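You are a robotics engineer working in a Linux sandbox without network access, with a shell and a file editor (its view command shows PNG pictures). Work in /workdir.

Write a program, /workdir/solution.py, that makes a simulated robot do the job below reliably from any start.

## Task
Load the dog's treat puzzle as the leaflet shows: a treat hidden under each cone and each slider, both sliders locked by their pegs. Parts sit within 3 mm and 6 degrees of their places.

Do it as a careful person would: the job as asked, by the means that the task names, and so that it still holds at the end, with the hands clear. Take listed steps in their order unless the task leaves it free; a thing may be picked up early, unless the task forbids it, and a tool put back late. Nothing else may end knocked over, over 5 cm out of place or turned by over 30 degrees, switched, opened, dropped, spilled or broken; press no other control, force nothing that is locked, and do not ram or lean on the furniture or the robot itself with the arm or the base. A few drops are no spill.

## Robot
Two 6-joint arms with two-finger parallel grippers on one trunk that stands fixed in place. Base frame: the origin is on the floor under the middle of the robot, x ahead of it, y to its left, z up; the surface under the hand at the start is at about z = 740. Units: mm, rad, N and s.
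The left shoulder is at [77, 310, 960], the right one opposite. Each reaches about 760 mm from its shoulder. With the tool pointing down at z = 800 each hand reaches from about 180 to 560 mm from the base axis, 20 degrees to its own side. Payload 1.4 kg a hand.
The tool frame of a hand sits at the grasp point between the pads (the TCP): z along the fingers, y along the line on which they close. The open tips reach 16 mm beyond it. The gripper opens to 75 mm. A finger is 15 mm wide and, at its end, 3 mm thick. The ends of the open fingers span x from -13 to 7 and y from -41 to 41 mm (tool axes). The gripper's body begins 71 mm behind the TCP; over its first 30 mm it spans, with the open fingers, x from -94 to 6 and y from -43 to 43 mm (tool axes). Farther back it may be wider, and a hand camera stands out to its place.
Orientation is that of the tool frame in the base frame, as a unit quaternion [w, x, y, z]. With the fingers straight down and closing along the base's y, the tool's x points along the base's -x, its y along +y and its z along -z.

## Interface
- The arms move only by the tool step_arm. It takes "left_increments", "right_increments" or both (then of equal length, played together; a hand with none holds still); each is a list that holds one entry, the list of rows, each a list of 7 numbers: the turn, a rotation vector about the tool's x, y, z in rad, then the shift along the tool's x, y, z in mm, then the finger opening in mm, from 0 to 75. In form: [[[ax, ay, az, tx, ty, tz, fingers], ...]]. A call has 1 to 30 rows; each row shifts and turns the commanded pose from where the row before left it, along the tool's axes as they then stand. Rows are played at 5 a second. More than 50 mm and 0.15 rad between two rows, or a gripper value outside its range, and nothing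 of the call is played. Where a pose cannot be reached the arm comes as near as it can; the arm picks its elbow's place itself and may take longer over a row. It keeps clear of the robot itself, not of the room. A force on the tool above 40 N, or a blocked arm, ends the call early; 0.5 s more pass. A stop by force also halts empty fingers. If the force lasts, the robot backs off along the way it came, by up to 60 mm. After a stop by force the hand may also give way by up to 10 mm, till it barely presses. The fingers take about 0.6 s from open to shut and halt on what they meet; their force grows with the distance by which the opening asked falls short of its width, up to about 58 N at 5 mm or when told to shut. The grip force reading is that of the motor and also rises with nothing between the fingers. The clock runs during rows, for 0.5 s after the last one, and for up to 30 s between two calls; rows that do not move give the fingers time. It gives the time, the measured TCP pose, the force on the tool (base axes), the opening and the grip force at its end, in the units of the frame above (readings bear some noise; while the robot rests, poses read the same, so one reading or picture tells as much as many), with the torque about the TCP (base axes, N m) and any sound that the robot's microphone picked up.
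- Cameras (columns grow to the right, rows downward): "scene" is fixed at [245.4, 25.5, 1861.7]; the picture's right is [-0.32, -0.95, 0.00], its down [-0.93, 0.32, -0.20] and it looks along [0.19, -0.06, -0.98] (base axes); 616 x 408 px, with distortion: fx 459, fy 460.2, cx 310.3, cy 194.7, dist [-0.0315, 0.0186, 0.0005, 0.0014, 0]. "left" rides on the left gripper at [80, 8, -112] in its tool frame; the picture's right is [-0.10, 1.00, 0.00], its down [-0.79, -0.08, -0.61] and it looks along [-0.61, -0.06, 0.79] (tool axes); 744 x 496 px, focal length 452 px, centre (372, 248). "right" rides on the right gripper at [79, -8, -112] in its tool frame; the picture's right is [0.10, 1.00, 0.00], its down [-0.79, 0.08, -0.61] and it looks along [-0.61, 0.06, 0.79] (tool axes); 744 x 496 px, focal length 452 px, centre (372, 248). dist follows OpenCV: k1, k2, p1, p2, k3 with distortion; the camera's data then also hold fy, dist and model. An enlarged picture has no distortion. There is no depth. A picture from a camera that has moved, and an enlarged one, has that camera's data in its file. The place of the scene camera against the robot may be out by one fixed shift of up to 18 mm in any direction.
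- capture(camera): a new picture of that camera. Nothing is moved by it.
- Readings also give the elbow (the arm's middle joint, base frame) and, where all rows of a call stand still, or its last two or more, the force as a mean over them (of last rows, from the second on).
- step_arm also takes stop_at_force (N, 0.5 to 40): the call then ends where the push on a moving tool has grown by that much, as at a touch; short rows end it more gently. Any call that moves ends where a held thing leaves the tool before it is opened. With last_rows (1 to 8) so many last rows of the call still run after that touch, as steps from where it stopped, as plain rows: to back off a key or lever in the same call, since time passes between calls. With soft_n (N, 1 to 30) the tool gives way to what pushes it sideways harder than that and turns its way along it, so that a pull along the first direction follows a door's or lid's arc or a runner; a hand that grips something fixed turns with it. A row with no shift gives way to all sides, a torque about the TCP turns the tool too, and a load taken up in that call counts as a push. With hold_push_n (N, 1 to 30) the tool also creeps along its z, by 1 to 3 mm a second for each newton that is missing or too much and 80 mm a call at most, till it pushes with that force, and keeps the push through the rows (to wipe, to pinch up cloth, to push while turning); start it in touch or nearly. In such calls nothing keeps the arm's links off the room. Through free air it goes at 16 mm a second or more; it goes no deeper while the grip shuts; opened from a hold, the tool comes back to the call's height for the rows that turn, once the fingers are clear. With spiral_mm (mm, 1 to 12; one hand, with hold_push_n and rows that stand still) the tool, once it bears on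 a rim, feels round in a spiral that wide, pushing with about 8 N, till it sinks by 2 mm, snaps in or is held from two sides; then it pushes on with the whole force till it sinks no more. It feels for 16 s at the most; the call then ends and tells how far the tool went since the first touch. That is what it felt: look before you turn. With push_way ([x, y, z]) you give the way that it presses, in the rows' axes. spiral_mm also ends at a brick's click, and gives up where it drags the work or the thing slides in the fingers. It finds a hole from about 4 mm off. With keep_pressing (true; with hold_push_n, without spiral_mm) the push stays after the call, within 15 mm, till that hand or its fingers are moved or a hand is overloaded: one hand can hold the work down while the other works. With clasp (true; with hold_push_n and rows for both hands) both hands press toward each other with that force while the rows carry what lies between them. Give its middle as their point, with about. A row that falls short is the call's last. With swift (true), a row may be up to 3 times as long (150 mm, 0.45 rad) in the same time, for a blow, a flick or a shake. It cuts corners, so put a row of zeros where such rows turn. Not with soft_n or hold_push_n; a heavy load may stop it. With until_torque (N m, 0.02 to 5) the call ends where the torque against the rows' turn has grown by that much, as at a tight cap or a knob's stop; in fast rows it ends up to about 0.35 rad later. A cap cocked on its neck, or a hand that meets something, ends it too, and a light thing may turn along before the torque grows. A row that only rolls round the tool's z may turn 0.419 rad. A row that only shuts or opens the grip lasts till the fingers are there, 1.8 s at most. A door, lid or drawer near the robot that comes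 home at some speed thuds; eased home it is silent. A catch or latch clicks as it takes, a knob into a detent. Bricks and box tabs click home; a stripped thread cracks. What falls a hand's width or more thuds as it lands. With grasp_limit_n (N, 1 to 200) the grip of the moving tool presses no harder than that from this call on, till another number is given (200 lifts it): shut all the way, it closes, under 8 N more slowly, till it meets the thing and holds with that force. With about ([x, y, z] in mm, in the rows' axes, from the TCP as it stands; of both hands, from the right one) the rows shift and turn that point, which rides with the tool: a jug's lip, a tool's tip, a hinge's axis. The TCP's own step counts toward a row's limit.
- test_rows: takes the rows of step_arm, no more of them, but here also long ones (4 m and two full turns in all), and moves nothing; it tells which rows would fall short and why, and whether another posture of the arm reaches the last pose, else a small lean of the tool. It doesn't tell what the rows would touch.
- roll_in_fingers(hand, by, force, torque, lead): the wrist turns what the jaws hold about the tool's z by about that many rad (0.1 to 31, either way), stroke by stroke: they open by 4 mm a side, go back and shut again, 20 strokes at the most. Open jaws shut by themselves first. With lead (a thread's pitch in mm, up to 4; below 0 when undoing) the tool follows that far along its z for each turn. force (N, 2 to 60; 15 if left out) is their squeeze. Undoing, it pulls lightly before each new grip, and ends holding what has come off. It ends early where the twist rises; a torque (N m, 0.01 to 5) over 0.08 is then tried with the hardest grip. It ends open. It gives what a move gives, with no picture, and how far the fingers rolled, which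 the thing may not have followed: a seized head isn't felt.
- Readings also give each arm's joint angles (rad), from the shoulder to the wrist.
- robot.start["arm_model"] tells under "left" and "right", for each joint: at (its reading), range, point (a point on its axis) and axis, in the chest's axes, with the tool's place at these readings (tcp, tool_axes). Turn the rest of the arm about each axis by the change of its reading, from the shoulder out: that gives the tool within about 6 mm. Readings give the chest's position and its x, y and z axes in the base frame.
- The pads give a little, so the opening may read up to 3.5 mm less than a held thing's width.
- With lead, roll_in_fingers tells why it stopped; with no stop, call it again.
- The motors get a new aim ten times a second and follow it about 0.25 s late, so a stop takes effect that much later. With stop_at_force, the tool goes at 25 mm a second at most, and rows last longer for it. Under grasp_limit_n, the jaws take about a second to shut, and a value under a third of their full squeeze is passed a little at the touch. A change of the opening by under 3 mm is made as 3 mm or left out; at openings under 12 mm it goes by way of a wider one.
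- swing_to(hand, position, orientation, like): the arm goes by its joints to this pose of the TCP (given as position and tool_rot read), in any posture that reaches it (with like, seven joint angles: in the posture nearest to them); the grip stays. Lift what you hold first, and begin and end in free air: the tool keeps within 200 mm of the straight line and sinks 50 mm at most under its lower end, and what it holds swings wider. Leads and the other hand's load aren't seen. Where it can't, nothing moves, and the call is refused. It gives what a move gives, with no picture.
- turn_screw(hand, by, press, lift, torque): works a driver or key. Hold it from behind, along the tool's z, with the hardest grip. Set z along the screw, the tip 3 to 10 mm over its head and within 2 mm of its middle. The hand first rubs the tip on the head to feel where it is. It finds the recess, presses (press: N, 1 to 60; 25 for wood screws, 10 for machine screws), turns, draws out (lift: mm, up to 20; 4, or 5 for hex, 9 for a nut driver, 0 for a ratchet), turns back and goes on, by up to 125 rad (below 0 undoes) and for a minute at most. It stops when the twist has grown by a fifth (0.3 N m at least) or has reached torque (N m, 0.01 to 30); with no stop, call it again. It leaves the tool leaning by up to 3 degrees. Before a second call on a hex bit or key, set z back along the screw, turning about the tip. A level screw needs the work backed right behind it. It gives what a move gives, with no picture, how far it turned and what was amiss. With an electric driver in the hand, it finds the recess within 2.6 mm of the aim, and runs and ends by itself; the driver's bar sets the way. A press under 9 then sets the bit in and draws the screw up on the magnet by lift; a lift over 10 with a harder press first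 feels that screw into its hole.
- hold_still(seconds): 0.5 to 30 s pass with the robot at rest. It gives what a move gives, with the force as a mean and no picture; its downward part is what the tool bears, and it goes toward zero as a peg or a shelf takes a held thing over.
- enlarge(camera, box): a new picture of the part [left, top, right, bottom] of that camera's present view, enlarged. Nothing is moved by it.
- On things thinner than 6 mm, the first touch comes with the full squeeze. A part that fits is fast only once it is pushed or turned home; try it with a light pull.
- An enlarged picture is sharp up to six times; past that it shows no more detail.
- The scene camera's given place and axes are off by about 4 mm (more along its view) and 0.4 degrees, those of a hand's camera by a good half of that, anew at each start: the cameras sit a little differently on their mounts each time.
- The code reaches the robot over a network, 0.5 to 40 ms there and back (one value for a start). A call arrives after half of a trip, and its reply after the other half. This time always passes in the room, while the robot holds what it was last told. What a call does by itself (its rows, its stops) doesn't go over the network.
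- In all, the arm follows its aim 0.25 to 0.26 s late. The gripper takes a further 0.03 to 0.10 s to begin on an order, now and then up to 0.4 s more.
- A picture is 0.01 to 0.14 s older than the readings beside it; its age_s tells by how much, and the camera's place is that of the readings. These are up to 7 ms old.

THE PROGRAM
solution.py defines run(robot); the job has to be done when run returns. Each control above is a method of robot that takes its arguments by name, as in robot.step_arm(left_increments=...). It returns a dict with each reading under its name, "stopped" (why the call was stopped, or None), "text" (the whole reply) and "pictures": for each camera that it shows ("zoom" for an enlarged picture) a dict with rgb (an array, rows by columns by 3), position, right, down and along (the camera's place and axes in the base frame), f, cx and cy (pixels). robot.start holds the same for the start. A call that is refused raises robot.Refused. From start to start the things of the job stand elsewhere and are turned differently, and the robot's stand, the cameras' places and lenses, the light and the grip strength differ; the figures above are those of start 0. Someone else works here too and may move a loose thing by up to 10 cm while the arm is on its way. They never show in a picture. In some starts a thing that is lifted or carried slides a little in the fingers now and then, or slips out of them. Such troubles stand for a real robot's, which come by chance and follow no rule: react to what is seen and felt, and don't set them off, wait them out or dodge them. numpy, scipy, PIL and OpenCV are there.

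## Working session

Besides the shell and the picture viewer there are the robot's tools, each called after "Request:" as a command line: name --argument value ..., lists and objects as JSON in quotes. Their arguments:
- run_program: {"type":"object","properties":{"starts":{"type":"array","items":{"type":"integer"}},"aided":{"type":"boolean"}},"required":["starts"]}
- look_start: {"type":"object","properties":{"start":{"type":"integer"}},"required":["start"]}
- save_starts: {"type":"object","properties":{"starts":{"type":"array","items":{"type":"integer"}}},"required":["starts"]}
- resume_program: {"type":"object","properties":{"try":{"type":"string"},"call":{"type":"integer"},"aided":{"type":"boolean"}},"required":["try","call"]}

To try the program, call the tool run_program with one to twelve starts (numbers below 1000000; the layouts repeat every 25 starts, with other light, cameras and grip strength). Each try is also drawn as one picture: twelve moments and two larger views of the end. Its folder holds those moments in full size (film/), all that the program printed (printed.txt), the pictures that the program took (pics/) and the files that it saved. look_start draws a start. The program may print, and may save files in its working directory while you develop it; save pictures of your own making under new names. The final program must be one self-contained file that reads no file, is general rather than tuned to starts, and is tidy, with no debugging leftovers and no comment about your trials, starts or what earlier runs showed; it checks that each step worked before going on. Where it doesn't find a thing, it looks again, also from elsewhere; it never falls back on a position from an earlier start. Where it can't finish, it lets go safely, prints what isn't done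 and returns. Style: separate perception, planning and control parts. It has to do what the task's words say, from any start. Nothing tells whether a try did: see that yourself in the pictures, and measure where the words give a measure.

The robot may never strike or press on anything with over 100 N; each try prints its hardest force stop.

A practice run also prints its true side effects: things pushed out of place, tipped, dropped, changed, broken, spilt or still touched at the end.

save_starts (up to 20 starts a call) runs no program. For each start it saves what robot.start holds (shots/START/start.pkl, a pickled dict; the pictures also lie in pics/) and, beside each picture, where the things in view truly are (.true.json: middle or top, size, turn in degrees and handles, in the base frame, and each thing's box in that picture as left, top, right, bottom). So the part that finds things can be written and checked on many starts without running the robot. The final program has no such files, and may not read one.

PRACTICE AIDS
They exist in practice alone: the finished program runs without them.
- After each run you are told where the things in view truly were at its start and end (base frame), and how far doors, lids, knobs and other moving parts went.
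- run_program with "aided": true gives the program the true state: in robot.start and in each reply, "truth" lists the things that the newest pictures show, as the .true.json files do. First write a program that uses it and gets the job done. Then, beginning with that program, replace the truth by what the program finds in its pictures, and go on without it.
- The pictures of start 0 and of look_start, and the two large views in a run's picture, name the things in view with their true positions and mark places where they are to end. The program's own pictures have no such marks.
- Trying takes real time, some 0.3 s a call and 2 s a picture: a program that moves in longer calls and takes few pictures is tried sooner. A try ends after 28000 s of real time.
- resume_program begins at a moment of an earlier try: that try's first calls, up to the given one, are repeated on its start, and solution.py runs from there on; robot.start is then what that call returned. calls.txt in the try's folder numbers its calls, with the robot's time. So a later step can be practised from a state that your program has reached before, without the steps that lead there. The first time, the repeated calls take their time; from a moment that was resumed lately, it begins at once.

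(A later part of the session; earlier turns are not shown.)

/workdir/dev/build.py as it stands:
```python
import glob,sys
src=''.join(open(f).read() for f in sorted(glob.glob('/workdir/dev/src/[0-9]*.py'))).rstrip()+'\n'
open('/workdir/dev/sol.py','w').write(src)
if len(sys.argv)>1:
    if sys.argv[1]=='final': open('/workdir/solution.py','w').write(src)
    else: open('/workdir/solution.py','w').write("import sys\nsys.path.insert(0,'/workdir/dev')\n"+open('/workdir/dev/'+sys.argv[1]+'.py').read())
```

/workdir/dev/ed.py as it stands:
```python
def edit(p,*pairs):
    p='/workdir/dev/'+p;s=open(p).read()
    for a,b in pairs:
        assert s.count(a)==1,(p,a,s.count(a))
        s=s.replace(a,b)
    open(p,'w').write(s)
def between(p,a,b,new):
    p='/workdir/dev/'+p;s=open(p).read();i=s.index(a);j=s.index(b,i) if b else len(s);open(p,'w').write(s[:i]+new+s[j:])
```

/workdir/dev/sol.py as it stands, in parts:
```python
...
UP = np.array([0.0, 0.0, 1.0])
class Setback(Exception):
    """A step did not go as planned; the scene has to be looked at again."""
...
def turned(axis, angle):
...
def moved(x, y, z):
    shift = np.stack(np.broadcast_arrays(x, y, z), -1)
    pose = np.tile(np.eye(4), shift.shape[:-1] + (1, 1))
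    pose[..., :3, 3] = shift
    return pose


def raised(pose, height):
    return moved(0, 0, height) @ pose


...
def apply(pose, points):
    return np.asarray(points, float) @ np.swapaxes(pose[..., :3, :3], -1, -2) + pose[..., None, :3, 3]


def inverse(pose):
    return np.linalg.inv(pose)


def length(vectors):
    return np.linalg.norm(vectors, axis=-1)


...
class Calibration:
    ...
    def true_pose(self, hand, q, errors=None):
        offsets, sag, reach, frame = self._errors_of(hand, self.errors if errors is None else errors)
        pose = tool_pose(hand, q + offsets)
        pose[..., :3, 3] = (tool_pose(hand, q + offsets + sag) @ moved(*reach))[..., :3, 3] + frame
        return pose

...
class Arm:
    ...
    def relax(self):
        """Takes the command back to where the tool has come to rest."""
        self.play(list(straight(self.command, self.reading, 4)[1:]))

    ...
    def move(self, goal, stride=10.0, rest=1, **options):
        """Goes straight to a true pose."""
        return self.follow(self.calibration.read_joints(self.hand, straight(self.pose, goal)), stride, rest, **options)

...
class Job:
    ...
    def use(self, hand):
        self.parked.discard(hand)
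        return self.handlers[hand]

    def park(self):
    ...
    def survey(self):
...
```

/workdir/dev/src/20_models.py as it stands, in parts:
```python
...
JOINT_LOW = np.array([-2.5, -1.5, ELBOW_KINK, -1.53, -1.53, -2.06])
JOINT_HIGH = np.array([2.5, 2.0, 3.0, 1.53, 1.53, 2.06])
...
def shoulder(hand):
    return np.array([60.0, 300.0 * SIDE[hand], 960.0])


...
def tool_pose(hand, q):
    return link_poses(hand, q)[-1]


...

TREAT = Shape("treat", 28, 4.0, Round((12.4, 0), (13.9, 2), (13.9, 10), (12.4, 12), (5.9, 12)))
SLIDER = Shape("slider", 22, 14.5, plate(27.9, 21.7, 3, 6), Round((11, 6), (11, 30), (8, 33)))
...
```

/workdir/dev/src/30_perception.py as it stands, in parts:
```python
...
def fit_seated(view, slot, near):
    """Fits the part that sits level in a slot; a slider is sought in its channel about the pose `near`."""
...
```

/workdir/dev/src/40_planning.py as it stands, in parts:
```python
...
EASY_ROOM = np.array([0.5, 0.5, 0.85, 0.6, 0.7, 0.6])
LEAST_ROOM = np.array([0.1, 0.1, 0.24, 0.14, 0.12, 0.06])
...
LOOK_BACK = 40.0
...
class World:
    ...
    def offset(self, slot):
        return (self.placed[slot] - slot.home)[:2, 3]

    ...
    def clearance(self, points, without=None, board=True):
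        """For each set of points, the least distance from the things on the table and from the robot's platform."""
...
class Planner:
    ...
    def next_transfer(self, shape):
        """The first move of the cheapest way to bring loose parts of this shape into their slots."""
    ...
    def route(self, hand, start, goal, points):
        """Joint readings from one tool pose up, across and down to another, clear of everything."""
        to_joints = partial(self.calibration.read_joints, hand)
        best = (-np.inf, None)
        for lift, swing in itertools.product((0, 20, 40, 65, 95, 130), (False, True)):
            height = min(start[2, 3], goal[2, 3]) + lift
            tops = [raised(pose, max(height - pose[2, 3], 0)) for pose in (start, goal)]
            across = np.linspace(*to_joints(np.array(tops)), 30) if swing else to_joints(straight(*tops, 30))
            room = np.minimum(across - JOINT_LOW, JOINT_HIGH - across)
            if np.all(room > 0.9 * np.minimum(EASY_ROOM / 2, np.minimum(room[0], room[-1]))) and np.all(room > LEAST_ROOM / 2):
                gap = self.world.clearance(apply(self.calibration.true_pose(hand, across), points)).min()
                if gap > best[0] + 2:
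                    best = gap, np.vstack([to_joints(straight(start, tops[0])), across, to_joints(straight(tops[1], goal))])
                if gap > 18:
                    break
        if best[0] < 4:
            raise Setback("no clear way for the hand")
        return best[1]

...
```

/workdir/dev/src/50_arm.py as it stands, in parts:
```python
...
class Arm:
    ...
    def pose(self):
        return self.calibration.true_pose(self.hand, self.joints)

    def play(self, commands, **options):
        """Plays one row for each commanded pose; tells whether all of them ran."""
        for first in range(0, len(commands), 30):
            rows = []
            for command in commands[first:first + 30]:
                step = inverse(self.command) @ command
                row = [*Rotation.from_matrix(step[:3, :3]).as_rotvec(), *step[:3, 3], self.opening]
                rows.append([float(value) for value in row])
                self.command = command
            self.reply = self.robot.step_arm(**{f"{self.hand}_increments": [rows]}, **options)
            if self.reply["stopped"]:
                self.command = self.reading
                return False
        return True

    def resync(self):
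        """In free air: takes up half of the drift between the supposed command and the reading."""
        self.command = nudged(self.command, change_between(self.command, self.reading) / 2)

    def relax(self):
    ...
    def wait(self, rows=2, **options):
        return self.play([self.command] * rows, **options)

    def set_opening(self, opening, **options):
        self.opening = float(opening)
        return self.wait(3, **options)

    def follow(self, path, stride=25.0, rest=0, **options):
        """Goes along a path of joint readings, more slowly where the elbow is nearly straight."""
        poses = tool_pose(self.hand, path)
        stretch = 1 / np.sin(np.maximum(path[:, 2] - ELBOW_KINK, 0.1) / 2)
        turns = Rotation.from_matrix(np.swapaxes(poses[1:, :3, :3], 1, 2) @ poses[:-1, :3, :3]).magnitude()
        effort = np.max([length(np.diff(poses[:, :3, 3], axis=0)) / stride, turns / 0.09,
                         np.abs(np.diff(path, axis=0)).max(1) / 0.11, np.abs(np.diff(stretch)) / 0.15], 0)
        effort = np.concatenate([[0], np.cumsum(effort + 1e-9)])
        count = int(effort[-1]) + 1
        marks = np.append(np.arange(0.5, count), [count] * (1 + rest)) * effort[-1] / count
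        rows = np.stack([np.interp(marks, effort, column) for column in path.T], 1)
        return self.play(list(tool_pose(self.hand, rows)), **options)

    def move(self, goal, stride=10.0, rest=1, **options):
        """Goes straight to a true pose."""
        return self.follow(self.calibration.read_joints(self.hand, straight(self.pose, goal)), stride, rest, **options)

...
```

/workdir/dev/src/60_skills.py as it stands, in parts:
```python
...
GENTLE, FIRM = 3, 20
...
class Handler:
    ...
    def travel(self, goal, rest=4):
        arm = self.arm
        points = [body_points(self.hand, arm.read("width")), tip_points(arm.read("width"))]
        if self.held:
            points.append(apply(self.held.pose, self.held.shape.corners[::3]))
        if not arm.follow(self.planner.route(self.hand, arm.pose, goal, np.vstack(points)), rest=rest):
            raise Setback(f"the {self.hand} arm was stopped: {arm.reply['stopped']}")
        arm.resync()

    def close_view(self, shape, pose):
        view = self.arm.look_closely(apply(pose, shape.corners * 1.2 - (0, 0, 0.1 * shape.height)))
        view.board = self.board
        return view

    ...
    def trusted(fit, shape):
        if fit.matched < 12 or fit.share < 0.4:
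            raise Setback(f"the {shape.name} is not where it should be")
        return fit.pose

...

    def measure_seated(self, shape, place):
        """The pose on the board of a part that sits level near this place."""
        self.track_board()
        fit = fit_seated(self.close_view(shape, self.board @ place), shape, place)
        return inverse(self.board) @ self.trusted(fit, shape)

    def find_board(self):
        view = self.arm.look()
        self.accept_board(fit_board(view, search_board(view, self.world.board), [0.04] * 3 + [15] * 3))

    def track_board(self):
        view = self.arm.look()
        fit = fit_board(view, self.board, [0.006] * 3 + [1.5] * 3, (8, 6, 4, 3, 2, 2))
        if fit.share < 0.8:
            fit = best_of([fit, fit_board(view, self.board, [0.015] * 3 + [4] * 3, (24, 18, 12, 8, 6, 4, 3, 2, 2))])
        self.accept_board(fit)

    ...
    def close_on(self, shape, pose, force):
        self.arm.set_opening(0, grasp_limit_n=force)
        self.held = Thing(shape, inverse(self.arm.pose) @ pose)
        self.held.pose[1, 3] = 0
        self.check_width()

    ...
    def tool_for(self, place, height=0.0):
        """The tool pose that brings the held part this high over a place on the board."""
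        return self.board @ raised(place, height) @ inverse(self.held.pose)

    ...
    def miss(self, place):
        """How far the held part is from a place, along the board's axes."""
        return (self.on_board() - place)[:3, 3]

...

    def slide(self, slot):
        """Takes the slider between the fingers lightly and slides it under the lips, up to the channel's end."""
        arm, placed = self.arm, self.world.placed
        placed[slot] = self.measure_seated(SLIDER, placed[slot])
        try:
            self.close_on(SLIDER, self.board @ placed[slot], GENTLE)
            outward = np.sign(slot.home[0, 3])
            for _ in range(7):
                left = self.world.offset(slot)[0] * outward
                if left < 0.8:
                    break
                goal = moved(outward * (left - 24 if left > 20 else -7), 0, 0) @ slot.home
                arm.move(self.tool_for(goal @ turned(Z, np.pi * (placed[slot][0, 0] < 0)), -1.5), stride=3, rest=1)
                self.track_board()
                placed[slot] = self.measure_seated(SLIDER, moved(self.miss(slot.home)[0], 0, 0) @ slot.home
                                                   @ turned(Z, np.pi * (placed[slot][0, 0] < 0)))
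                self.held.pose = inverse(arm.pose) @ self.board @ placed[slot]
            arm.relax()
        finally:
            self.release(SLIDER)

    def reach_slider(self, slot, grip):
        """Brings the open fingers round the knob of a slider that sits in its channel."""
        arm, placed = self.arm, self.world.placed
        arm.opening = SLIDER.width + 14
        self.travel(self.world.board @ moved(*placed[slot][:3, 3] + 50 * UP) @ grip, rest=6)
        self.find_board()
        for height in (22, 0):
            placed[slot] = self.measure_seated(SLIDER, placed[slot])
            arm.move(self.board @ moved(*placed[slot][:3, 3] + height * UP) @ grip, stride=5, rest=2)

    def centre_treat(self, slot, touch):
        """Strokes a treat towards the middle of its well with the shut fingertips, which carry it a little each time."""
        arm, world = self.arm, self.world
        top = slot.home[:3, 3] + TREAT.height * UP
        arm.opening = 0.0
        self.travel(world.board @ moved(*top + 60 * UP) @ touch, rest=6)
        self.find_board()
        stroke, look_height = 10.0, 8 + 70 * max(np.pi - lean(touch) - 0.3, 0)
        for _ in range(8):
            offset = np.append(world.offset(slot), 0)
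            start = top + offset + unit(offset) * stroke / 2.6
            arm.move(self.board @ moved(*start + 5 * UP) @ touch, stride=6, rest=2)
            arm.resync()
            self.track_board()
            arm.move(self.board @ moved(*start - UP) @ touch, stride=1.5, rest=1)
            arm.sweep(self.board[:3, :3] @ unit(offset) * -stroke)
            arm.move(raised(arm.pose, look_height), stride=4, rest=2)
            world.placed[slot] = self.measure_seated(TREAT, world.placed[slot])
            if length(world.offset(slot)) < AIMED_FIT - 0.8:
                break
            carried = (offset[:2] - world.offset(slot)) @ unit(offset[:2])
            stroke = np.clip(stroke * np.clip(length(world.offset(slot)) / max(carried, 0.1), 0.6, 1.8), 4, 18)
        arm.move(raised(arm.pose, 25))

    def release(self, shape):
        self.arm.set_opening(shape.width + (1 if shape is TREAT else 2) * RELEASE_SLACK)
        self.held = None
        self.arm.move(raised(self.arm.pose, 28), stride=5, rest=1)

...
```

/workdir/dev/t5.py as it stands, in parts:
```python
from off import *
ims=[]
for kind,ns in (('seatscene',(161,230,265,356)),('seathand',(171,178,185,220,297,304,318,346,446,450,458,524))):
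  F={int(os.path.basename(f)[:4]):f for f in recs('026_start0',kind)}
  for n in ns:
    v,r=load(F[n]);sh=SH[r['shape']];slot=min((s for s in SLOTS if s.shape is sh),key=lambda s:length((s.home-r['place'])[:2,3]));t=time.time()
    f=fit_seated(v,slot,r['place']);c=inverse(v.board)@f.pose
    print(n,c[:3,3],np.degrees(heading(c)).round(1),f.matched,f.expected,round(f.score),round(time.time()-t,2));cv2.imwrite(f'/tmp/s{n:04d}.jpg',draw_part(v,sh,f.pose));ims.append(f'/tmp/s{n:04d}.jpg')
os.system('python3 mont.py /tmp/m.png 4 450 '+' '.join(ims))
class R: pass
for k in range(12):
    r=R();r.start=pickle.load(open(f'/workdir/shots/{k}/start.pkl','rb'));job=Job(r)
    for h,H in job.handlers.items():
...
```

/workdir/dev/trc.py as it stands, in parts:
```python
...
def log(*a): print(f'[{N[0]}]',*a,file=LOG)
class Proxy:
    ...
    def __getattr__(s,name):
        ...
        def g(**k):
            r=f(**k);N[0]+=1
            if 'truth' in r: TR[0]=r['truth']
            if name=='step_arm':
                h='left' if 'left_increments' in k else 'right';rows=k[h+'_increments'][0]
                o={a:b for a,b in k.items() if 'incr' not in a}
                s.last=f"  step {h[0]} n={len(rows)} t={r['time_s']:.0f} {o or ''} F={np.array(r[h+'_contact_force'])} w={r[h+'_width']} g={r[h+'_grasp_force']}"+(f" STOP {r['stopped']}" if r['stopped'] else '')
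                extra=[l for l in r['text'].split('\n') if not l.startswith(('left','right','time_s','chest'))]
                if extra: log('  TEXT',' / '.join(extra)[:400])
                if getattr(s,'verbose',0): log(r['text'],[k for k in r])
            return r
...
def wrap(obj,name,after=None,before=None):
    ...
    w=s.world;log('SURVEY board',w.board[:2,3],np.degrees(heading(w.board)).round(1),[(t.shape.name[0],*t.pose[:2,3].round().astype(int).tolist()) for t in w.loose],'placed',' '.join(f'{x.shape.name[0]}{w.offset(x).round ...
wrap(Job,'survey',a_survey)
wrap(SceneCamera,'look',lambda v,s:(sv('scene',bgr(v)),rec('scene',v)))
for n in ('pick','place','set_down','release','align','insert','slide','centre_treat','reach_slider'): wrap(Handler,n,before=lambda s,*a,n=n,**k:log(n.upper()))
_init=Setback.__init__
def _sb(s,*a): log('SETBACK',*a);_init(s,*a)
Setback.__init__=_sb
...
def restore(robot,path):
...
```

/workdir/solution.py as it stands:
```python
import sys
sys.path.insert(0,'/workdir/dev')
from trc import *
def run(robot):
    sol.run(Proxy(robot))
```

```bash
cd /workdir/runs && grep -n "SLIDE$" -A 45 026_start0/log.txt | cut -c1-190 | head -120; ls 026_start2/state; tail -n 30 026_start0/printed.txt
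```

```text
489:[427] SLIDE
490-[428]  fit board 132/159 [ 0.04 -0.07  0.09 -0.27  1.16  0.5 ]
491-[429]  seated hand slider 142/161 score 139 cov 0.59 [-135.2    50.     21.99] 1.0
492-[430]   step r n=3 t=602 {'grasp_limit_n': 3} F=[-1.   0.6  0.5] w=21.7 g=4.0 lag [1.19 1.36 0.03] q [ 13.  59.  70.   7. -10. -10.]
493-[431]   step r n=11 t=604  F=[ 2.3 -0.5  1. ] w=21.7 g=3.7 lag [2.77 1.05 0.36] q [14. 54. 80.  1. -9. -9.]
494-[432]  fit board 142/182 [ 0.05  0.04  0.03 -1.02  0.36  0.06]
495-[432]  fit board 142/182 [ 0.06  0.04  0.03 -1.02  0.36  0.06]
496-[433]  fit board 144/185 [-0.   -0.    0.01  0.   -0.01 -0.  ]
497-[433]  fit board 145/185 [-0.   -0.    0.01 -0.   -0.01 -0.  ]
498-[434]  seated hand slider 115/134 score 114 cov 0.54 [-115.67   49.55   21.96] -0.2
499-[435]   step r n=10 t=607  F=[ 1.8 -0.2  0.3] w=21.7 g=3.4 lag [4.17 0.67 0.51] q [14. 50. 89. -5. -9. -9.]
500-[436]  fit board 136/185 [-0.01  0.05  0.01 -0.54  0.02 -0.15]
501-[436]  fit board 115/189 [-0.05  0.19  0.14 -1.39 -1.17  0.35]
502-[437]  fit board 136/188 [-0.    0.   -0.    0.    0.02 -0.  ]
503-[437]  fit board 118/185 [-0.05  0.13  0.11 -0.85 -1.18  0.5 ]
504-[438]  seated hand slider 106/121 score 103 cov 0.43 [-96.    50.01  22.05] -0.9
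505-[439]   step r n=10 t=610  F=[ 2.8 -0.8  0.4] w=21.7 g=3.6 lag [4.22 0.75 0.96] q [ 15.  46.  97. -10.  -9.  -9.]
506-[440]  fit board 133/199 [-0.01  0.06  0.14 -0.6  -0.22 -0.23]
507-[440]  fit board 117/201 [-0.03  0.14  0.38 -1.1  -1.79  0.1 ]
508-[441]  fit board 131/195 [-0.   -0.01 -0.    0.01  0.01 -0.  ]
509-[441]  fit board 130/195 [-0.   -0.01 -0.    0.01  0.01 -0.  ]
510-[442]  seated hand slider 109/116 score 102 cov 0.49 [-77.86  49.64  22.08] -1.2
511-[443]   step r n=10 t=613  F=[ 0.5  0.5 -0.1] w=21.7 g=4.2 lag [5.5  0.67 1.28] q [ 15.  43. 104. -15.  -9.  -9.]
512-[444]  fit board 162/230 [ 0.07 -0.05  0.05 -0.37 -0.32  0.1 ]
513-[444]  fit board 161/230 [ 0.07 -0.05  0.06 -0.39 -0.34  0.11]
514-[445]  fit board 162/227 [ 0.01  0.    0.01 -0.    0.01  0.  ]
515-[445]  fit board 162/227 [0.01 0.   0.01 0.   0.01 0.  ]
516-[446]  seated hand slider 82/89 score 79 cov 0.48 [-59.91  49.77  22.14] -0.0
517-[447]   step r n=9 t=616  F=[ 3.1 -0.1 -0.4] w=21.7 g=4.2 lag [6.28 1.14 1.51] q [ 15.  41. 109. -19.  -9.  -9.]
518-[448]  fit board 185/265 [-0.06  0.09 -0.13 -0.5  -0.04 -0.06]
519-[448]  fit board 184/265 [-0.06  0.09 -0.14 -0.5  -0.03 -0.06]
520-[449]  fit board 186/260 [ 0.01  0.01 -0.03  0.01  0.05  0.  ]
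521-[449]  fit board 185/260 [ 0.01  0.01 -0.02  0.01  0.05  0.  ]
522-[450]  seated hand slider 70/94 score 64 cov 0.28 [-54.73  50.23  22.14] 0.0
523-[451]   step r n=7 t=618  F=[ 4.6  0.7 -0.4] w=21.7 g=4.4 lag [9.07 0.38 3.7 ] q [ 15.  40. 113. -24.  -8.  -9.]
524-[452]  fit board 198/282 [ 0.05 -0.02  0.16 -0.31  0.13  0.18]
525-[452]  fit board 199/282 [ 0.05 -0.02  0.17 -0.32  0.13  0.18]
526-[453]  fit board 199/279 [ 0.    0.   -0.   -0.02 -0.01  0.01]
527-[453]  fit board 199/279 [ 0.    0.   -0.   -0.03 -0.02  0.01]
528-[454]  seated hand slider 48/75 score 41 cov 0.20 [-56.08  49.84  22.06] 0.0
529-[455]   step r n=8 t=621  F=[ 2.7  0.8 -0.9] w=21.3 g=2.6 lag [ 8.06 -1.05  3.82] q [ 16.  39. 116. -27.  -7.  -9.]
530-[456]  fit board 209/290 [-0.12  0.07 -0.15  0.08 -0.24 -0.3 ]
531-[456]  fit board 209/290 [-0.12  0.07 -0.16  0.08 -0.24 -0.3 ]
532-[457]  fit board 207/288 [ 0.01  0.    0.01 -0.03  0.    0.01]
533-[457]  fit board 207/288 [ 0.01  0.01  0.01 -0.03 -0.    0.01]
534-[458]  seated hand slider 38/61 score 30 cov 0.09 [-53.37  50.08  21.97] -0.0
--
599:[505] SLIDE
600-[506]  fit board 128/141 [0.03 0.06 0.07 0.73 0.95 0.07]
601-[507]  seated hand slider 154/192 score 155 cov 0.94 [133.95  50.37  22.04] -179.9
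602-[508]   step l n=3 t=676 {'grasp_limit_n': 3} F=[-1.8  0.9  0.5] w=21.3 g=3.8 lag [ 0.18 -0.77  1.13] q [-54.  48.  90.  -4.   7.   9.]
603-[509]   step l n=11 t=679  F=[0.5 1.  0. ] w=21.3 g=3.5 lag [-0.06 -0.05  1.17] q [-51.  50.  86.  -3.   9.  10.]
604-[510]  fit board 121/147 [-0.1  -0.04  0.12  0.5  -0.04  0.05]
605-[511]  fit board 121/147 [-0. -0.  0. -0.  0. -0.]
606-[512]  seated hand slider 75/135 score 72 cov 0.90 [110.41  50.16  22.06] -179.4
607-[513]   step l n=11 t=682  F=[-2.5  1.   0.1] w=21.7 g=3.5 lag [-0.19 -0.81  1.36] q [-49.  53.  82.  -1.  12.  12.]
608-[514]  fit board 116/142 [ 0.08 -0.    0.07 -0.04  0.04  0.31]
609-[515]  fit board 111/138 [ 0.   -0.    0.01 -0.01  0.01  0.01]
610-[516]  seated hand slider 93/115 score 93 cov 0.89 [86.75 49.91 22.15] 179.9
611-[517]   step l n=11 t=685  F=[-2.4  1.7  1.1] w=21.7 g=3.7 lag [ 1.11 -0.81  1.25] q [-46.  56.  76.   1.  13.  13.]
612-[518]  fit board 112/144 [ 0.   -0.03 -0.07  0.11 -0.5  -0.12]
613-[518]  fit board 110/144 [-0.01 -0.02 -0.14  0.23 -0.63 -0.17]
614-[519]  fit board 111/141 [-0.01  0.01 -0.06  0.09 -0.1  -0.03]
615-[519]  fit board 112/142 [-0.02  0.02 -0.1   0.16 -0.16 -0.06]
616-[520]  seated hand slider 80/100 score 81 cov 0.86 [61.84 50.32 22.15] -178.6
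617-[521]   step l n=10 t=688  F=[-4.6  2.4  2.8] w=21.7 g=5.3 lag [-4.41 -1.5   0.74] q [-44.  59.  70.   5.  17.  15.]
618-[522]  fit board 101/133 [ 0.08 -0.1   0.21  1.24  0.47 -0.52]
619-[522]  fit board 102/132 [ 0.14 -0.12  0.35  0.96  0.73 -0.38]
620-[523]  fit board 99/131 [-0.01 -0.    0.    0.05 -0.03 -0.02]
621-[523]  fit board 99/132 [-0.01 -0.   -0.01  0.06 -0.04 -0.02]
622-[524]  seated hand slider 44/88 score 35 cov 0.84 [42.89 50.14 22.08] 179.9
623-[525]   step l n=3 t=690  F=[-1.4  2.   1.1] w=21.7 g=4.5 lag [-0.9 -0.9  0.7] q [-44.  59.  71.   5.  17.  15.]
624-[525] RELEASE
625-[526]   step l n=3 t=691  F=[ 0.8  0.3 -0.2] w=31.8 g=0.0 lag [-0.3 -0.3  1. ] q [-44.  59.  71.   5.  17.  15.]
626-[527]   step l n=8 t=693  F=[ 0.7  0.  -1.4] w=31.8 g=0.0 lag [ 0.57 -0.37 -1.68] q [-44.  56.  69.   9.  17.  15.]
627-[528]   step l n=29 t=699  F=[-0.5 -1.1 -1.7] w=31.8 g=0.1 lag [-0.27  0.61 -3.33] q [29.  4. 97. 79.  2.  2.]
628-[533]  fit board 222/222 [-0.   -0.    0.01  0.01 -0.2  -0.  ]
629-[533]  seated scene treat 127/128 score 124 cov 1.00 [ 94.97 -48.82   8.29] -150.0
630-[534]  fit board 186/194 [ 0.01  0.    0.01  0.25 -0.21 -0.  ]
631-[534]  seated scene treat 123/128 score 120 cov 1.00 [  0.97 -49.25   8.21] 150.0
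632-[535]  fit board 209/216 [ 0.02 -0.05  0.01  0.28 -0.11  0.01]
633-[535]  seated scene treat 116/117 score 113 cov 1.00 [-94.07 -50.55   8.31] 160.0
634-[536]  fit board 207/212 [ 0.02  0.   -0.    0.29 -0.18 -0.  ]
635-[536]  seated scene slider 179/180 score 167 cov 0.98 [-48.87  49.29  21.96] -0.4
636-[537]  fit board 187/190 [ 0.03  0.   -0.03  0.25 -0.2  -0.  ]
637-[537]  seated scene slider 173/187 score 166 cov 1.00 [47.72 50.76 22.08] 178.6
638-[537] SURVEY board [507.59 -87.32] -172.7 [('p', 595, 205), ('p', 569, -257), ('c', 494, 100), ('c', 522, 179), ('c', 531, -459)] placed t[-0.6  2. ] t[-0.   1.2] t[1.  0.7] t[0.9 0.1] t
639-[537]   TRUTH board [508.0, -102.0, 756.0] -173.0 treat [-47.2  50.1  14. ] t0; treat [46.6 51.7 14. ] t0; treat [ 94.7 -48.9  14. ] t0; treat [-94.9 -50.8  14. ] t0; treat [  1.  -49.5 
640-[537] TRANSFER ('right', 'peg', array([ 569.25, -257.24,  740.  ]), 'tilt', 30, 'peg behind slider 1', np.float64(0.38))
641-[537] PICK
642-[539]   step r n=3 t=711  F=[-1.9 -0.2 -0.5] w=48.3 g=0.0 lag [-1.28  1.48  1.1 ] q [ 3. 36. 93. 21.  1.  3.]
643-[540]  slide [1.08 1.08 2.8 ] 0.85
644-[541]  fit peg 173/184 [-0.15 -0.08  0.    1.1   0.03 -1.54] at [ 571.43 -256.13  741.26]
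0000_step.pkl
0015_step.pkl
0029_step.pkl
0045_place.pkl
0056_placed.pkl
0056_step.pkl
0066_step.pkl
```

```bash
cd /workdir/dev && python3 - <<'E'
from ed import *
between('src/60_skills.py','    def measure_seated(','    def find_board(','''    def measure_seated(self, slot):
        """Measures where the part in a slot sits."""
        self.track_board()
        near = self.world.placed[slot]
        fit = fit_seated(self.close_view(slot.shape, self.board @ near), slot, near)
        self.world.placed[slot] = inverse(self.board) @ self.trusted(fit, slot.shape)

''')
between('src/60_skills.py','    def slide(','    def centre_treat(','''    def slide(self, slot):
        """Takes the slider between the fingers lightly and slides it under the lips, up to the channel's end."""
        arm, placed = self.arm, self.world.placed
        self.measure_seated(slot)
        outward, home = np.sign(slot.home[0, 3]), slot.home @ turned(Z, np.pi * (placed[slot][0, 0] < 0))
        try:
            self.close_on(SLIDER, self.board @ placed[slot], GENTLE)
            for _ in range(6):
                left = self.world.offset(slot)[0] * outward
                goal = left - 24 if left > 22 else -7
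                arm.move(self.tool_for(moved(outward * goal, 0, 0) @ home, -1.5), stride=3, rest=2)
                self.track_board()
                placed[slot] = moved(outward * max(self.miss(home)[0] * outward, 0), 0, 0) @ home
                if goal < 0:
                    break
            arm.relax()
        finally:
            self.release(SLIDER)

    def reach_slider(self, slot, grip):
        """Brings the open fingers round the knob of a slider that sits in its channel."""
        arm, placed = self.arm, self.world.placed
        arm.opening = SLIDER.width + 14
        self.travel(self.world.board @ moved(*placed[slot][:3, 3] + 50 * UP) @ grip, rest=6)
        self.find_board()
        for height in (22, 0):
            self.measure_seated(slot)
            arm.move(self.board @ moved(*placed[slot][:3, 3] + height * UP) @ grip, stride=5, rest=2)

''')
edit('src/60_skills.py',('world.placed[slot] = self.measure_seated(TREAT, world.placed[slot])','self.measure_seated(slot)'))
edit('src/20_models.py',('(12.4, 12), (5.9, 12)','(12.4, 12), (5.5, 12)'))
edit('src/40_planning.py',('''            if np.all(room > 0.9 * np.minimum(EASY_ROOM / 2, np.minimum(room[0], room[-1]))) and np.all(room > LEAST_ROOM / 2):
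''','''            if np.all(room > np.minimum(EASY_ROOM / 2, ends) - 0.1 * np.maximum(ends, 0.1)):
'''),('''        best = (-np.inf, None)
''','''        ends = to_joints(np.array([start, goal]))
        ends, best = np.minimum(np.minimum(ends - JOINT_LOW, JOINT_HIGH - ends).min(0), EASY_ROOM), (-np.inf, None)
'''))
E
cat > e9.py <<'E'
from trc import *
def run(robot):
    p=Proxy(robot);p.verbose=1
    job,_=restore(p,'/workdir/runs/026_start2/state/0056_step.pkl')
    job.park();job.survey()
    t=job.planner.next_transfer(TREAT)
    H=job.use(t.hand);H.arm.opening=48
    H.travel(raised(t.thing.pose @ t.grip @ moved(0, 0, -LOOK_BACK), 12), rest=8)
E
python3 build.py e9; sed -n 50,66p /workdir/runs/026_start2/calls.txt; python3 t5.py | tail -24
```

```text
50 85.0 s capture
51 85.0 s enlarge
52 87.3 s step_arm
53 87.3 s capture
54 87.4 s enlarge
55 89.0 s step_arm
56 91.1 s step_arm
57 97.7 s step_arm
58 99.2 s step_arm
59 99.2 s enlarge
60 99.2 s enlarge
61 99.3 s enlarge
62 99.3 s enlarge
63 101.2 s enlarge
64 105.9 s step_arm
65 109.6 s step_arm
66 109.7 s capture
0 left ok [ 263.8  454.1 1002.8] [32.  4. 95. 81. -0. 32.] [30.  5. 95. 80.  0. -0.]
0 right ok [ 255.6 -467.9  967.4] [-35.   4. 103.  72.   1. -35.] [-90.   5.  95.  80.   0.   0.]
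1 left ok [ 248.4  111.4 1021.7] [-39.   7.  88.  85.   0. -39.] [90.  5. 95. 80. -0.  0.]
1 right ok [ 253.8 -472.3  994.5] [-36.   4.  97.  78.   0. -36.] [-60.   5.  95.  80.  -0.  -0.]
2 left ok [320.1  94.8 968.4] [-34.  21.  82.  76.   0. -34.] [30.  5. 95. 80.  0. -0.]
2 right ok [ 335.1 -208.9  968.3] [16. 13. 93. 74. -0. 16.] [-90.   5.  95.  80.   0.   0.]
3 left ok [307.2 130.6 968.1] [-30.  14.  91.  74.   0. -30.] [30.  5. 95. 80.  0. -0.]
3 right ok [ 259.1 -464.4  968.4] [-34.   5. 102.  73.   0. -34.] [-90.   5.  95.  80.   0.   0.]
4 left ok [282.4 429.1 966.2] [ 26.   5. 102.  72.  -0.  25.] [30.  5. 95. 80.  0. -0.]
4 right ok [ 233.8 -490.3  998.5] [-41.   4.  97.  79.   1. -41.] [-90.   5.  95.  80.   0.   0.]
5 left ok [261.2 459.6 965.9] [ 33.   5. 103.  73.  -1.  33.] [30.  5. 95. 80.  0. -0.]
5 right ok [ 294.3 -157.8 1010. ] [27.  9. 88. 83. -0. 27.] [-90.   5.  95.  80.   0.   0.]
6 left ok [279.4 434.3 967.1] [ 27.   5. 102.  72.  -0.  27.] [30.  5. 95. 80.  0. -0.]
6 right ok [ 288.9 -167.9  995.3] [26.  7. 94. 79. -0. 26.] [-90.   5.  95.  80.   0.   0.]
7 left ok [321.1  93.3 968.1] [-34.  21.  82.  77.  -0. -34.] [30.  5. 95. 80.  0. -0.]
7 right ok [ 335.1 -209.4  968.3] [16. 13. 93. 74. -0. 16.] [-90.   5.  95.  80.   0.   0.]
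8 left ok [339.8 201.8 967.2] [-17.  15.  91.  74.  -0. -17.] [30.  5. 95. 80.  0. -0.]
8 right ok [320.1 -92.7 967.5] [34. 22. 82. 77.  0. 34.] [-90.   5.  95.  80.   0.   0.]
9 left ok [263.7 460.5 966.8] [ 33.   5. 102.  72.  -0.  33.] [30.  5. 95. 80.  0. -0.]
9 right ok [ 297.1 -153.2 1020.7] [27. 10. 84. 85. -0. 27.] [-90.   5.  95.  80.   0.   0.]
10 left ok [ 261.   458.2 1023. ] [33.  5. 90. 85. -0. 33.] [30.  5. 95. 80.  0. -0.]
10 right ok [ 315.3 -109.7  968.4] [33. 18. 86. 76.  0. 32.] [-90.   5.  95.  80.   0.   0.]
11 left ok [ 280.3  431.7 1003.1] [26.  5. 94. 81. -0. 26.] [30.  5. 95. 80.  0. -0.]
11 right ok [ 318.5 -232.   968.4] [13.  9. 98. 74. -0. 13.] [-90.   5.  95.  80.   0.   0.]
```

Request:
resume_program --try "026_start2" --call 56 --aided true

```text
start 2: the program ran to its end; ended at 113 s after 9 calls; force stops 0; side effects: none; picture: runs/027_start2/film.png
truly, at the start (base frame, mm): puzzle board middle [425.0, -155.0, 756.0], turned -1.0 degrees; round dog treat middle [342.0, -10.0, 746.0], turned -68.0 degrees; round dog treat middle [384.0, 99.0, 746.0], turned 17.0 degrees; round dog treat middle [465.0, 214.0, 746.0], turned -79.0 degrees; round dog treat middle [286.0, -310.0, 746.0], turned -41.0 degrees; round dog treat middle [496.0, -354.0, 746.0], turned -54.0 degrees; puzzle cone middle [485.0, 19.0, 764.0], turned 107.0 degrees; puzzle cone middle [641.0, 115.0, 764.0], turned 65.0 degrees; puzzle cone middle [460.0, -495.0, 764.0], turned 33.0 degrees; puzzle slider middle [718.0, 44.0, 756.0], turned 4.0 degrees; locking peg middle [727.0, 179.0, 765.0], turned -6.0 degrees; puzzle slider middle [646.0, -369.0, 756.0], turned -48.0 degrees; locking peg middle [552.0, -317.0, 765.0], turned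 -88.0 degrees
truly, at the end (base frame, mm): puzzle board middle [425.0, -155.0, 756.0], turned -1.0 degrees; round dog treat middle [342.0, -10.0, 746.0], turned -68.0 degrees; round dog treat middle [384.0, 99.0, 746.0], turned 17.0 degrees; round dog treat middle [465.0, 214.0, 746.0], turned -79.0 degrees; round dog treat middle [286.0, -310.0, 746.0], turned -41.0 degrees; round dog treat middle [475.0, -104.0, 754.0], turned -3.0 degrees; puzzle cone middle [485.0, 19.0, 764.0], turned 107.0 degrees; puzzle cone middle [641.0, 115.0, 764.0], turned 65.0 degrees; puzzle cone middle [460.0, -495.0, 764.0], turned 33.0 degrees; puzzle slider middle [718.0, 44.0, 756.0], turned 4.0 degrees; locking peg middle [727.0, 179.0, 765.0], turned -6.0 degrees; puzzle slider middle [646.0, -369.0, 756.0], turned -48.0 degrees; locking peg middle [552.0, -317.0, 765.0], turned -88.0 degrees
```

```bash
cd /workdir/dev && cat > e10.py <<'E'
def run(robot):
    print(robot.start['text'],robot.start['stopped'],[k for k in robot.start])
E
python3 build.py e10
```

```text
(no output)
```

Request:
resume_program --try "026_start2" --call 64 --aided true

```text
start 2: the program ran to its end; ended at 106 s after 0 calls; force stops 0; side effects: none; picture: runs/028_start2/film.png
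truly, at the start (base frame, mm): puzzle board middle [425.0, -155.0, 756.0], turned -1.0 degrees; round dog treat middle [342.0, -10.0, 746.0], turned -68.0 degrees; round dog treat middle [384.0, 99.0, 746.0], turned 17.0 degrees; round dog treat middle [465.0, 214.0, 746.0], turned -79.0 degrees; round dog treat middle [286.0, -310.0, 746.0], turned -41.0 degrees; round dog treat middle [496.0, -354.0, 746.0], turned -54.0 degrees; puzzle cone middle [485.0, 19.0, 764.0], turned 107.0 degrees; puzzle cone middle [641.0, 115.0, 764.0], turned 65.0 degrees; puzzle cone middle [460.0, -495.0, 764.0], turned 33.0 degrees; puzzle slider middle [718.0, 44.0, 756.0], turned 4.0 degrees; locking peg middle [727.0, 179.0, 765.0], turned -6.0 degrees; puzzle slider middle [646.0, -369.0, 756.0], turned -48.0 degrees; locking peg middle [552.0, -317.0, 765.0], turned -88.0 degrees
truly, at the end (base frame, mm): puzzle board middle [425.0, -155.0, 756.0], turned -1.0 degrees; round dog treat middle [384.0, 99.0, 746.0], turned 17.0 degrees; round dog treat middle [465.0, 214.0, 746.0], turned -79.0 degrees; round dog treat middle [286.0, -310.0, 746.0], turned -41.0 degrees; round dog treat middle [475.0, -104.0, 754.0], turned -3.0 degrees; puzzle cone middle [485.0, 19.0, 764.0], turned 107.0 degrees; puzzle cone middle [641.0, 115.0, 764.0], turned 65.0 degrees; puzzle cone middle [460.0, -495.0, 764.0], turned 33.0 degrees; puzzle slider middle [718.0, 44.0, 756.0], turned 4.0 degrees; locking peg middle [727.0, 179.0, 765.0], turned -6.0 degrees; puzzle slider middle [646.0, -369.0, 756.0], turned -48.0 degrees; locking peg middle [552.0, -317.0, 765.0], turned -88.0 degrees
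time_s: 105.9
left_position: [282.3, 426.2, 1001.8]
left_tool_rot: [0.0, -0.254, 0.967, 0.012]
left_contact_force: [0.0, -0.3, 0.2]
left_wrist_torque: [-0.02, -0.01, -0.06]
left_width: 75.0
left_grasp_force: 0.1
left_joint angles: [-0.503, 0.103, 0.0, 1.628, 1.405, 1.593, 0.01]
left_elbow: [101.0, 323.1, 1223.2]
right_position: [174.0, -342.5, 938.7]
right_tool_rot: [0.059, 0.361, 0.93, 0.046]
right_contact_force: [0.1, 1.7, -1.6]
right_wrist_torque: [-0.03, 0.03, -0.02]
right_width: 47.7
right_grasp_force: 0.1
right_joint angles: [-0.576, -0.531, 0.0, 2.372, 1.203, 1.456, 0.171]
right_elbow: [-34.9, -238.0, 1188.0]
right hand out of reach, approached as far as the arm can: row 13 (row 13: the arm would meet the robot's body; short by 8.0 mm and 0.035 rad)
right joints allow a turn about the tool's z of: [1.396, 0.0]
chest position: [-0.1, -0.0, 960.0]
chest axes: [[1.0, 0.0, 0.0], [0.0, 1.0, 0.0], [0.0, 0.0, 1.0]] None ['stopped', 'text', 'time_s', 'left_position', 'left_tool_rot', 'left_contact_force', 'left_wrist_torque', 'left_width', 'left_grasp_force', 'left_joint angles', 'left_elbow', 'right_position', 'right_tool_rot', 'right_contact_force', 'right_wrist_torque', 'right_width', 'right_grasp_force', 'right_joint angles', 'right_elbow', 'right hand out of reach, approached as far as the arm can', "right joints allow a turn about the tool's z of", 'chest position', 'chest axes', 'truth', 'pictures', 'arm_model']
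```

```bash
cd /workdir/runs && cut -c1-600 028_start2/printed.txt
```

```text
time_s: 105.9
left_position: [282.3, 426.2, 1001.8]
left_tool_rot: [0.0, -0.254, 0.967, 0.012]
left_contact_force: [0.0, -0.3, 0.2]
left_wrist_torque: [-0.02, -0.01, -0.06]
left_width: 75.0
left_grasp_force: 0.1
left_joint angles: [-0.503, 0.103, 0.0, 1.628, 1.405, 1.593, 0.01]
left_elbow: [101.0, 323.1, 1223.2]
right_position: [174.0, -342.5, 938.7]
right_tool_rot: [0.059, 0.361, 0.93, 0.046]
right_contact_force: [0.1, 1.7, -1.6]
right_wrist_torque: [-0.03, 0.03, -0.02]
right_width: 47.7
right_grasp_force: 0.1
right_joint angles: [-0.576, -0.531, 0.0, 2.372, 1.203, 1.456, 0.171]
right_elbow: [-34.9, -238.0, 1188.0]
right hand out of reach, approached as far as the arm can: row 13 (row 13: the arm would meet the robot's body; short by 8.0 mm and 0.035 rad)
right joints allow a turn about the tool's z of: [1.396, 0.0]
chest position: [-0.1, -0.0, 960.0]
chest axes: [[1.0, 0.0, 0.0], [0.0, 1.0, 0.0], [0.0, 0.0, 1.0]] None ['stopped', 'text', 'time_s', 'left_position', 'left_tool_rot', 'left_contact_force', 'left_wrist_torque', 'left_width', 'left_grasp_force', 'left_joint angles', 'left_elbow', 'right_position', 'right_tool_rot', 'right_contact_force', 'right_wrist_torque', 'right_width', 'right_grasp_force', 'right_joint angles', 'right_elbow', 'right hand out of reach, approached as far as the arm can', "right joints allow a turn about the tool's z of", 'chest position', 'chest axes', 'truth', 'pictures', 'arm_model']
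```

```bash
cd /workdir/dev && python3 - <<'E'
from ed import *
between('src/50_arm.py','    def play(','    def resync(','''    def play(self, commands, **options):
        """Plays one row for each commanded pose."""
        for first in range(0, len(commands), 30):
            rows = []
            for command in commands[first:first + 30]:
                step = inverse(self.command) @ command
                row = [*Rotation.from_matrix(step[:3, :3]).as_rotvec(), *step[:3, 3], self.opening]
                rows.append([float(value) for value in row])
                self.command = command
            try:
                self.reply = self.robot.step_arm(**{f"{self.hand}_increments": [rows]}, **options)
                trouble = self.reply["stopped"] or next((name for name in self.reply if "out of reach" in name), None)
            except self.robot.Refused as refusal:
                trouble = str(refusal)
            if trouble:
                self.command = self.reading
                raise Setback(f"the {self.hand} arm's move ended early ({trouble})")

''')
edit('src/50_arm.py',('        return self.play([self.command] * rows, **options)','        self.play([self.command] * rows, **options)'),
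('        return self.wait(3, **options)','        self.wait(3, **options)'),
('        return self.play(list(tool_pose(self.hand, rows)), **options)','        self.play(list(tool_pose(self.hand, rows)), **options)'),
('        return self.follow(self.calibration','        self.follow(self.calibration'))
edit('src/60_skills.py',('''        if not arm.follow(self.planner.route(self.hand, arm.pose, goal, np.vstack(points)), rest=rest):
            raise Setback(f"the {self.hand} arm was stopped: {arm.reply['stopped']}")
''','''        arm.follow(self.planner.route(self.hand, arm.pose, goal, np.vstack(points)), rest=rest)
'''))
edit('src/40_planning.py',('''            if np.all(room > np.minimum(EASY_ROOM / 2, ends) - 0.1 * np.maximum(ends, 0.1)):
                gap = self.world.clearance(apply(self.calibration.true_pose(hand, across), points)).min()
''','''            poses = self.calibration.true_pose(hand, across)
            reach = length(poses[:, :2, 3] - shoulder(hand)[:2])
            if (np.all(room > np.minimum(EASY_ROOM / 2, ends) - 0.1 * np.maximum(ends, 0.1))
                    and reach.min() > min(reach[0], reach[-1], 260) - 15):
                gap = self.world.clearance(apply(poses, points)).min()
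'''))
edit('trc.py',("""                if extra: log('  TEXT',' / '.join(extra)[:400])""","""                extra+=[l for l in r['text'].split('\\n') if 'out of reach' in l]
                if extra: log('  TEXT',' / '.join(extra)[:400])"""),
("""wrap(Job,'survey',a_survey)""","""wrap(Job,'survey',a_survey)
def odd():
    o=[(t['name'].split()[-1],t['centre'],t['tilt']) for t in TR[0] or [] if t.get('tilt',0)>8]
    if o: log('  TILTED',o)
wrap(Job,'survey',lambda *a:odd())"""))
E
python3 build.py e2; python3 t5.py | grep -c ok
```

```text
24
```

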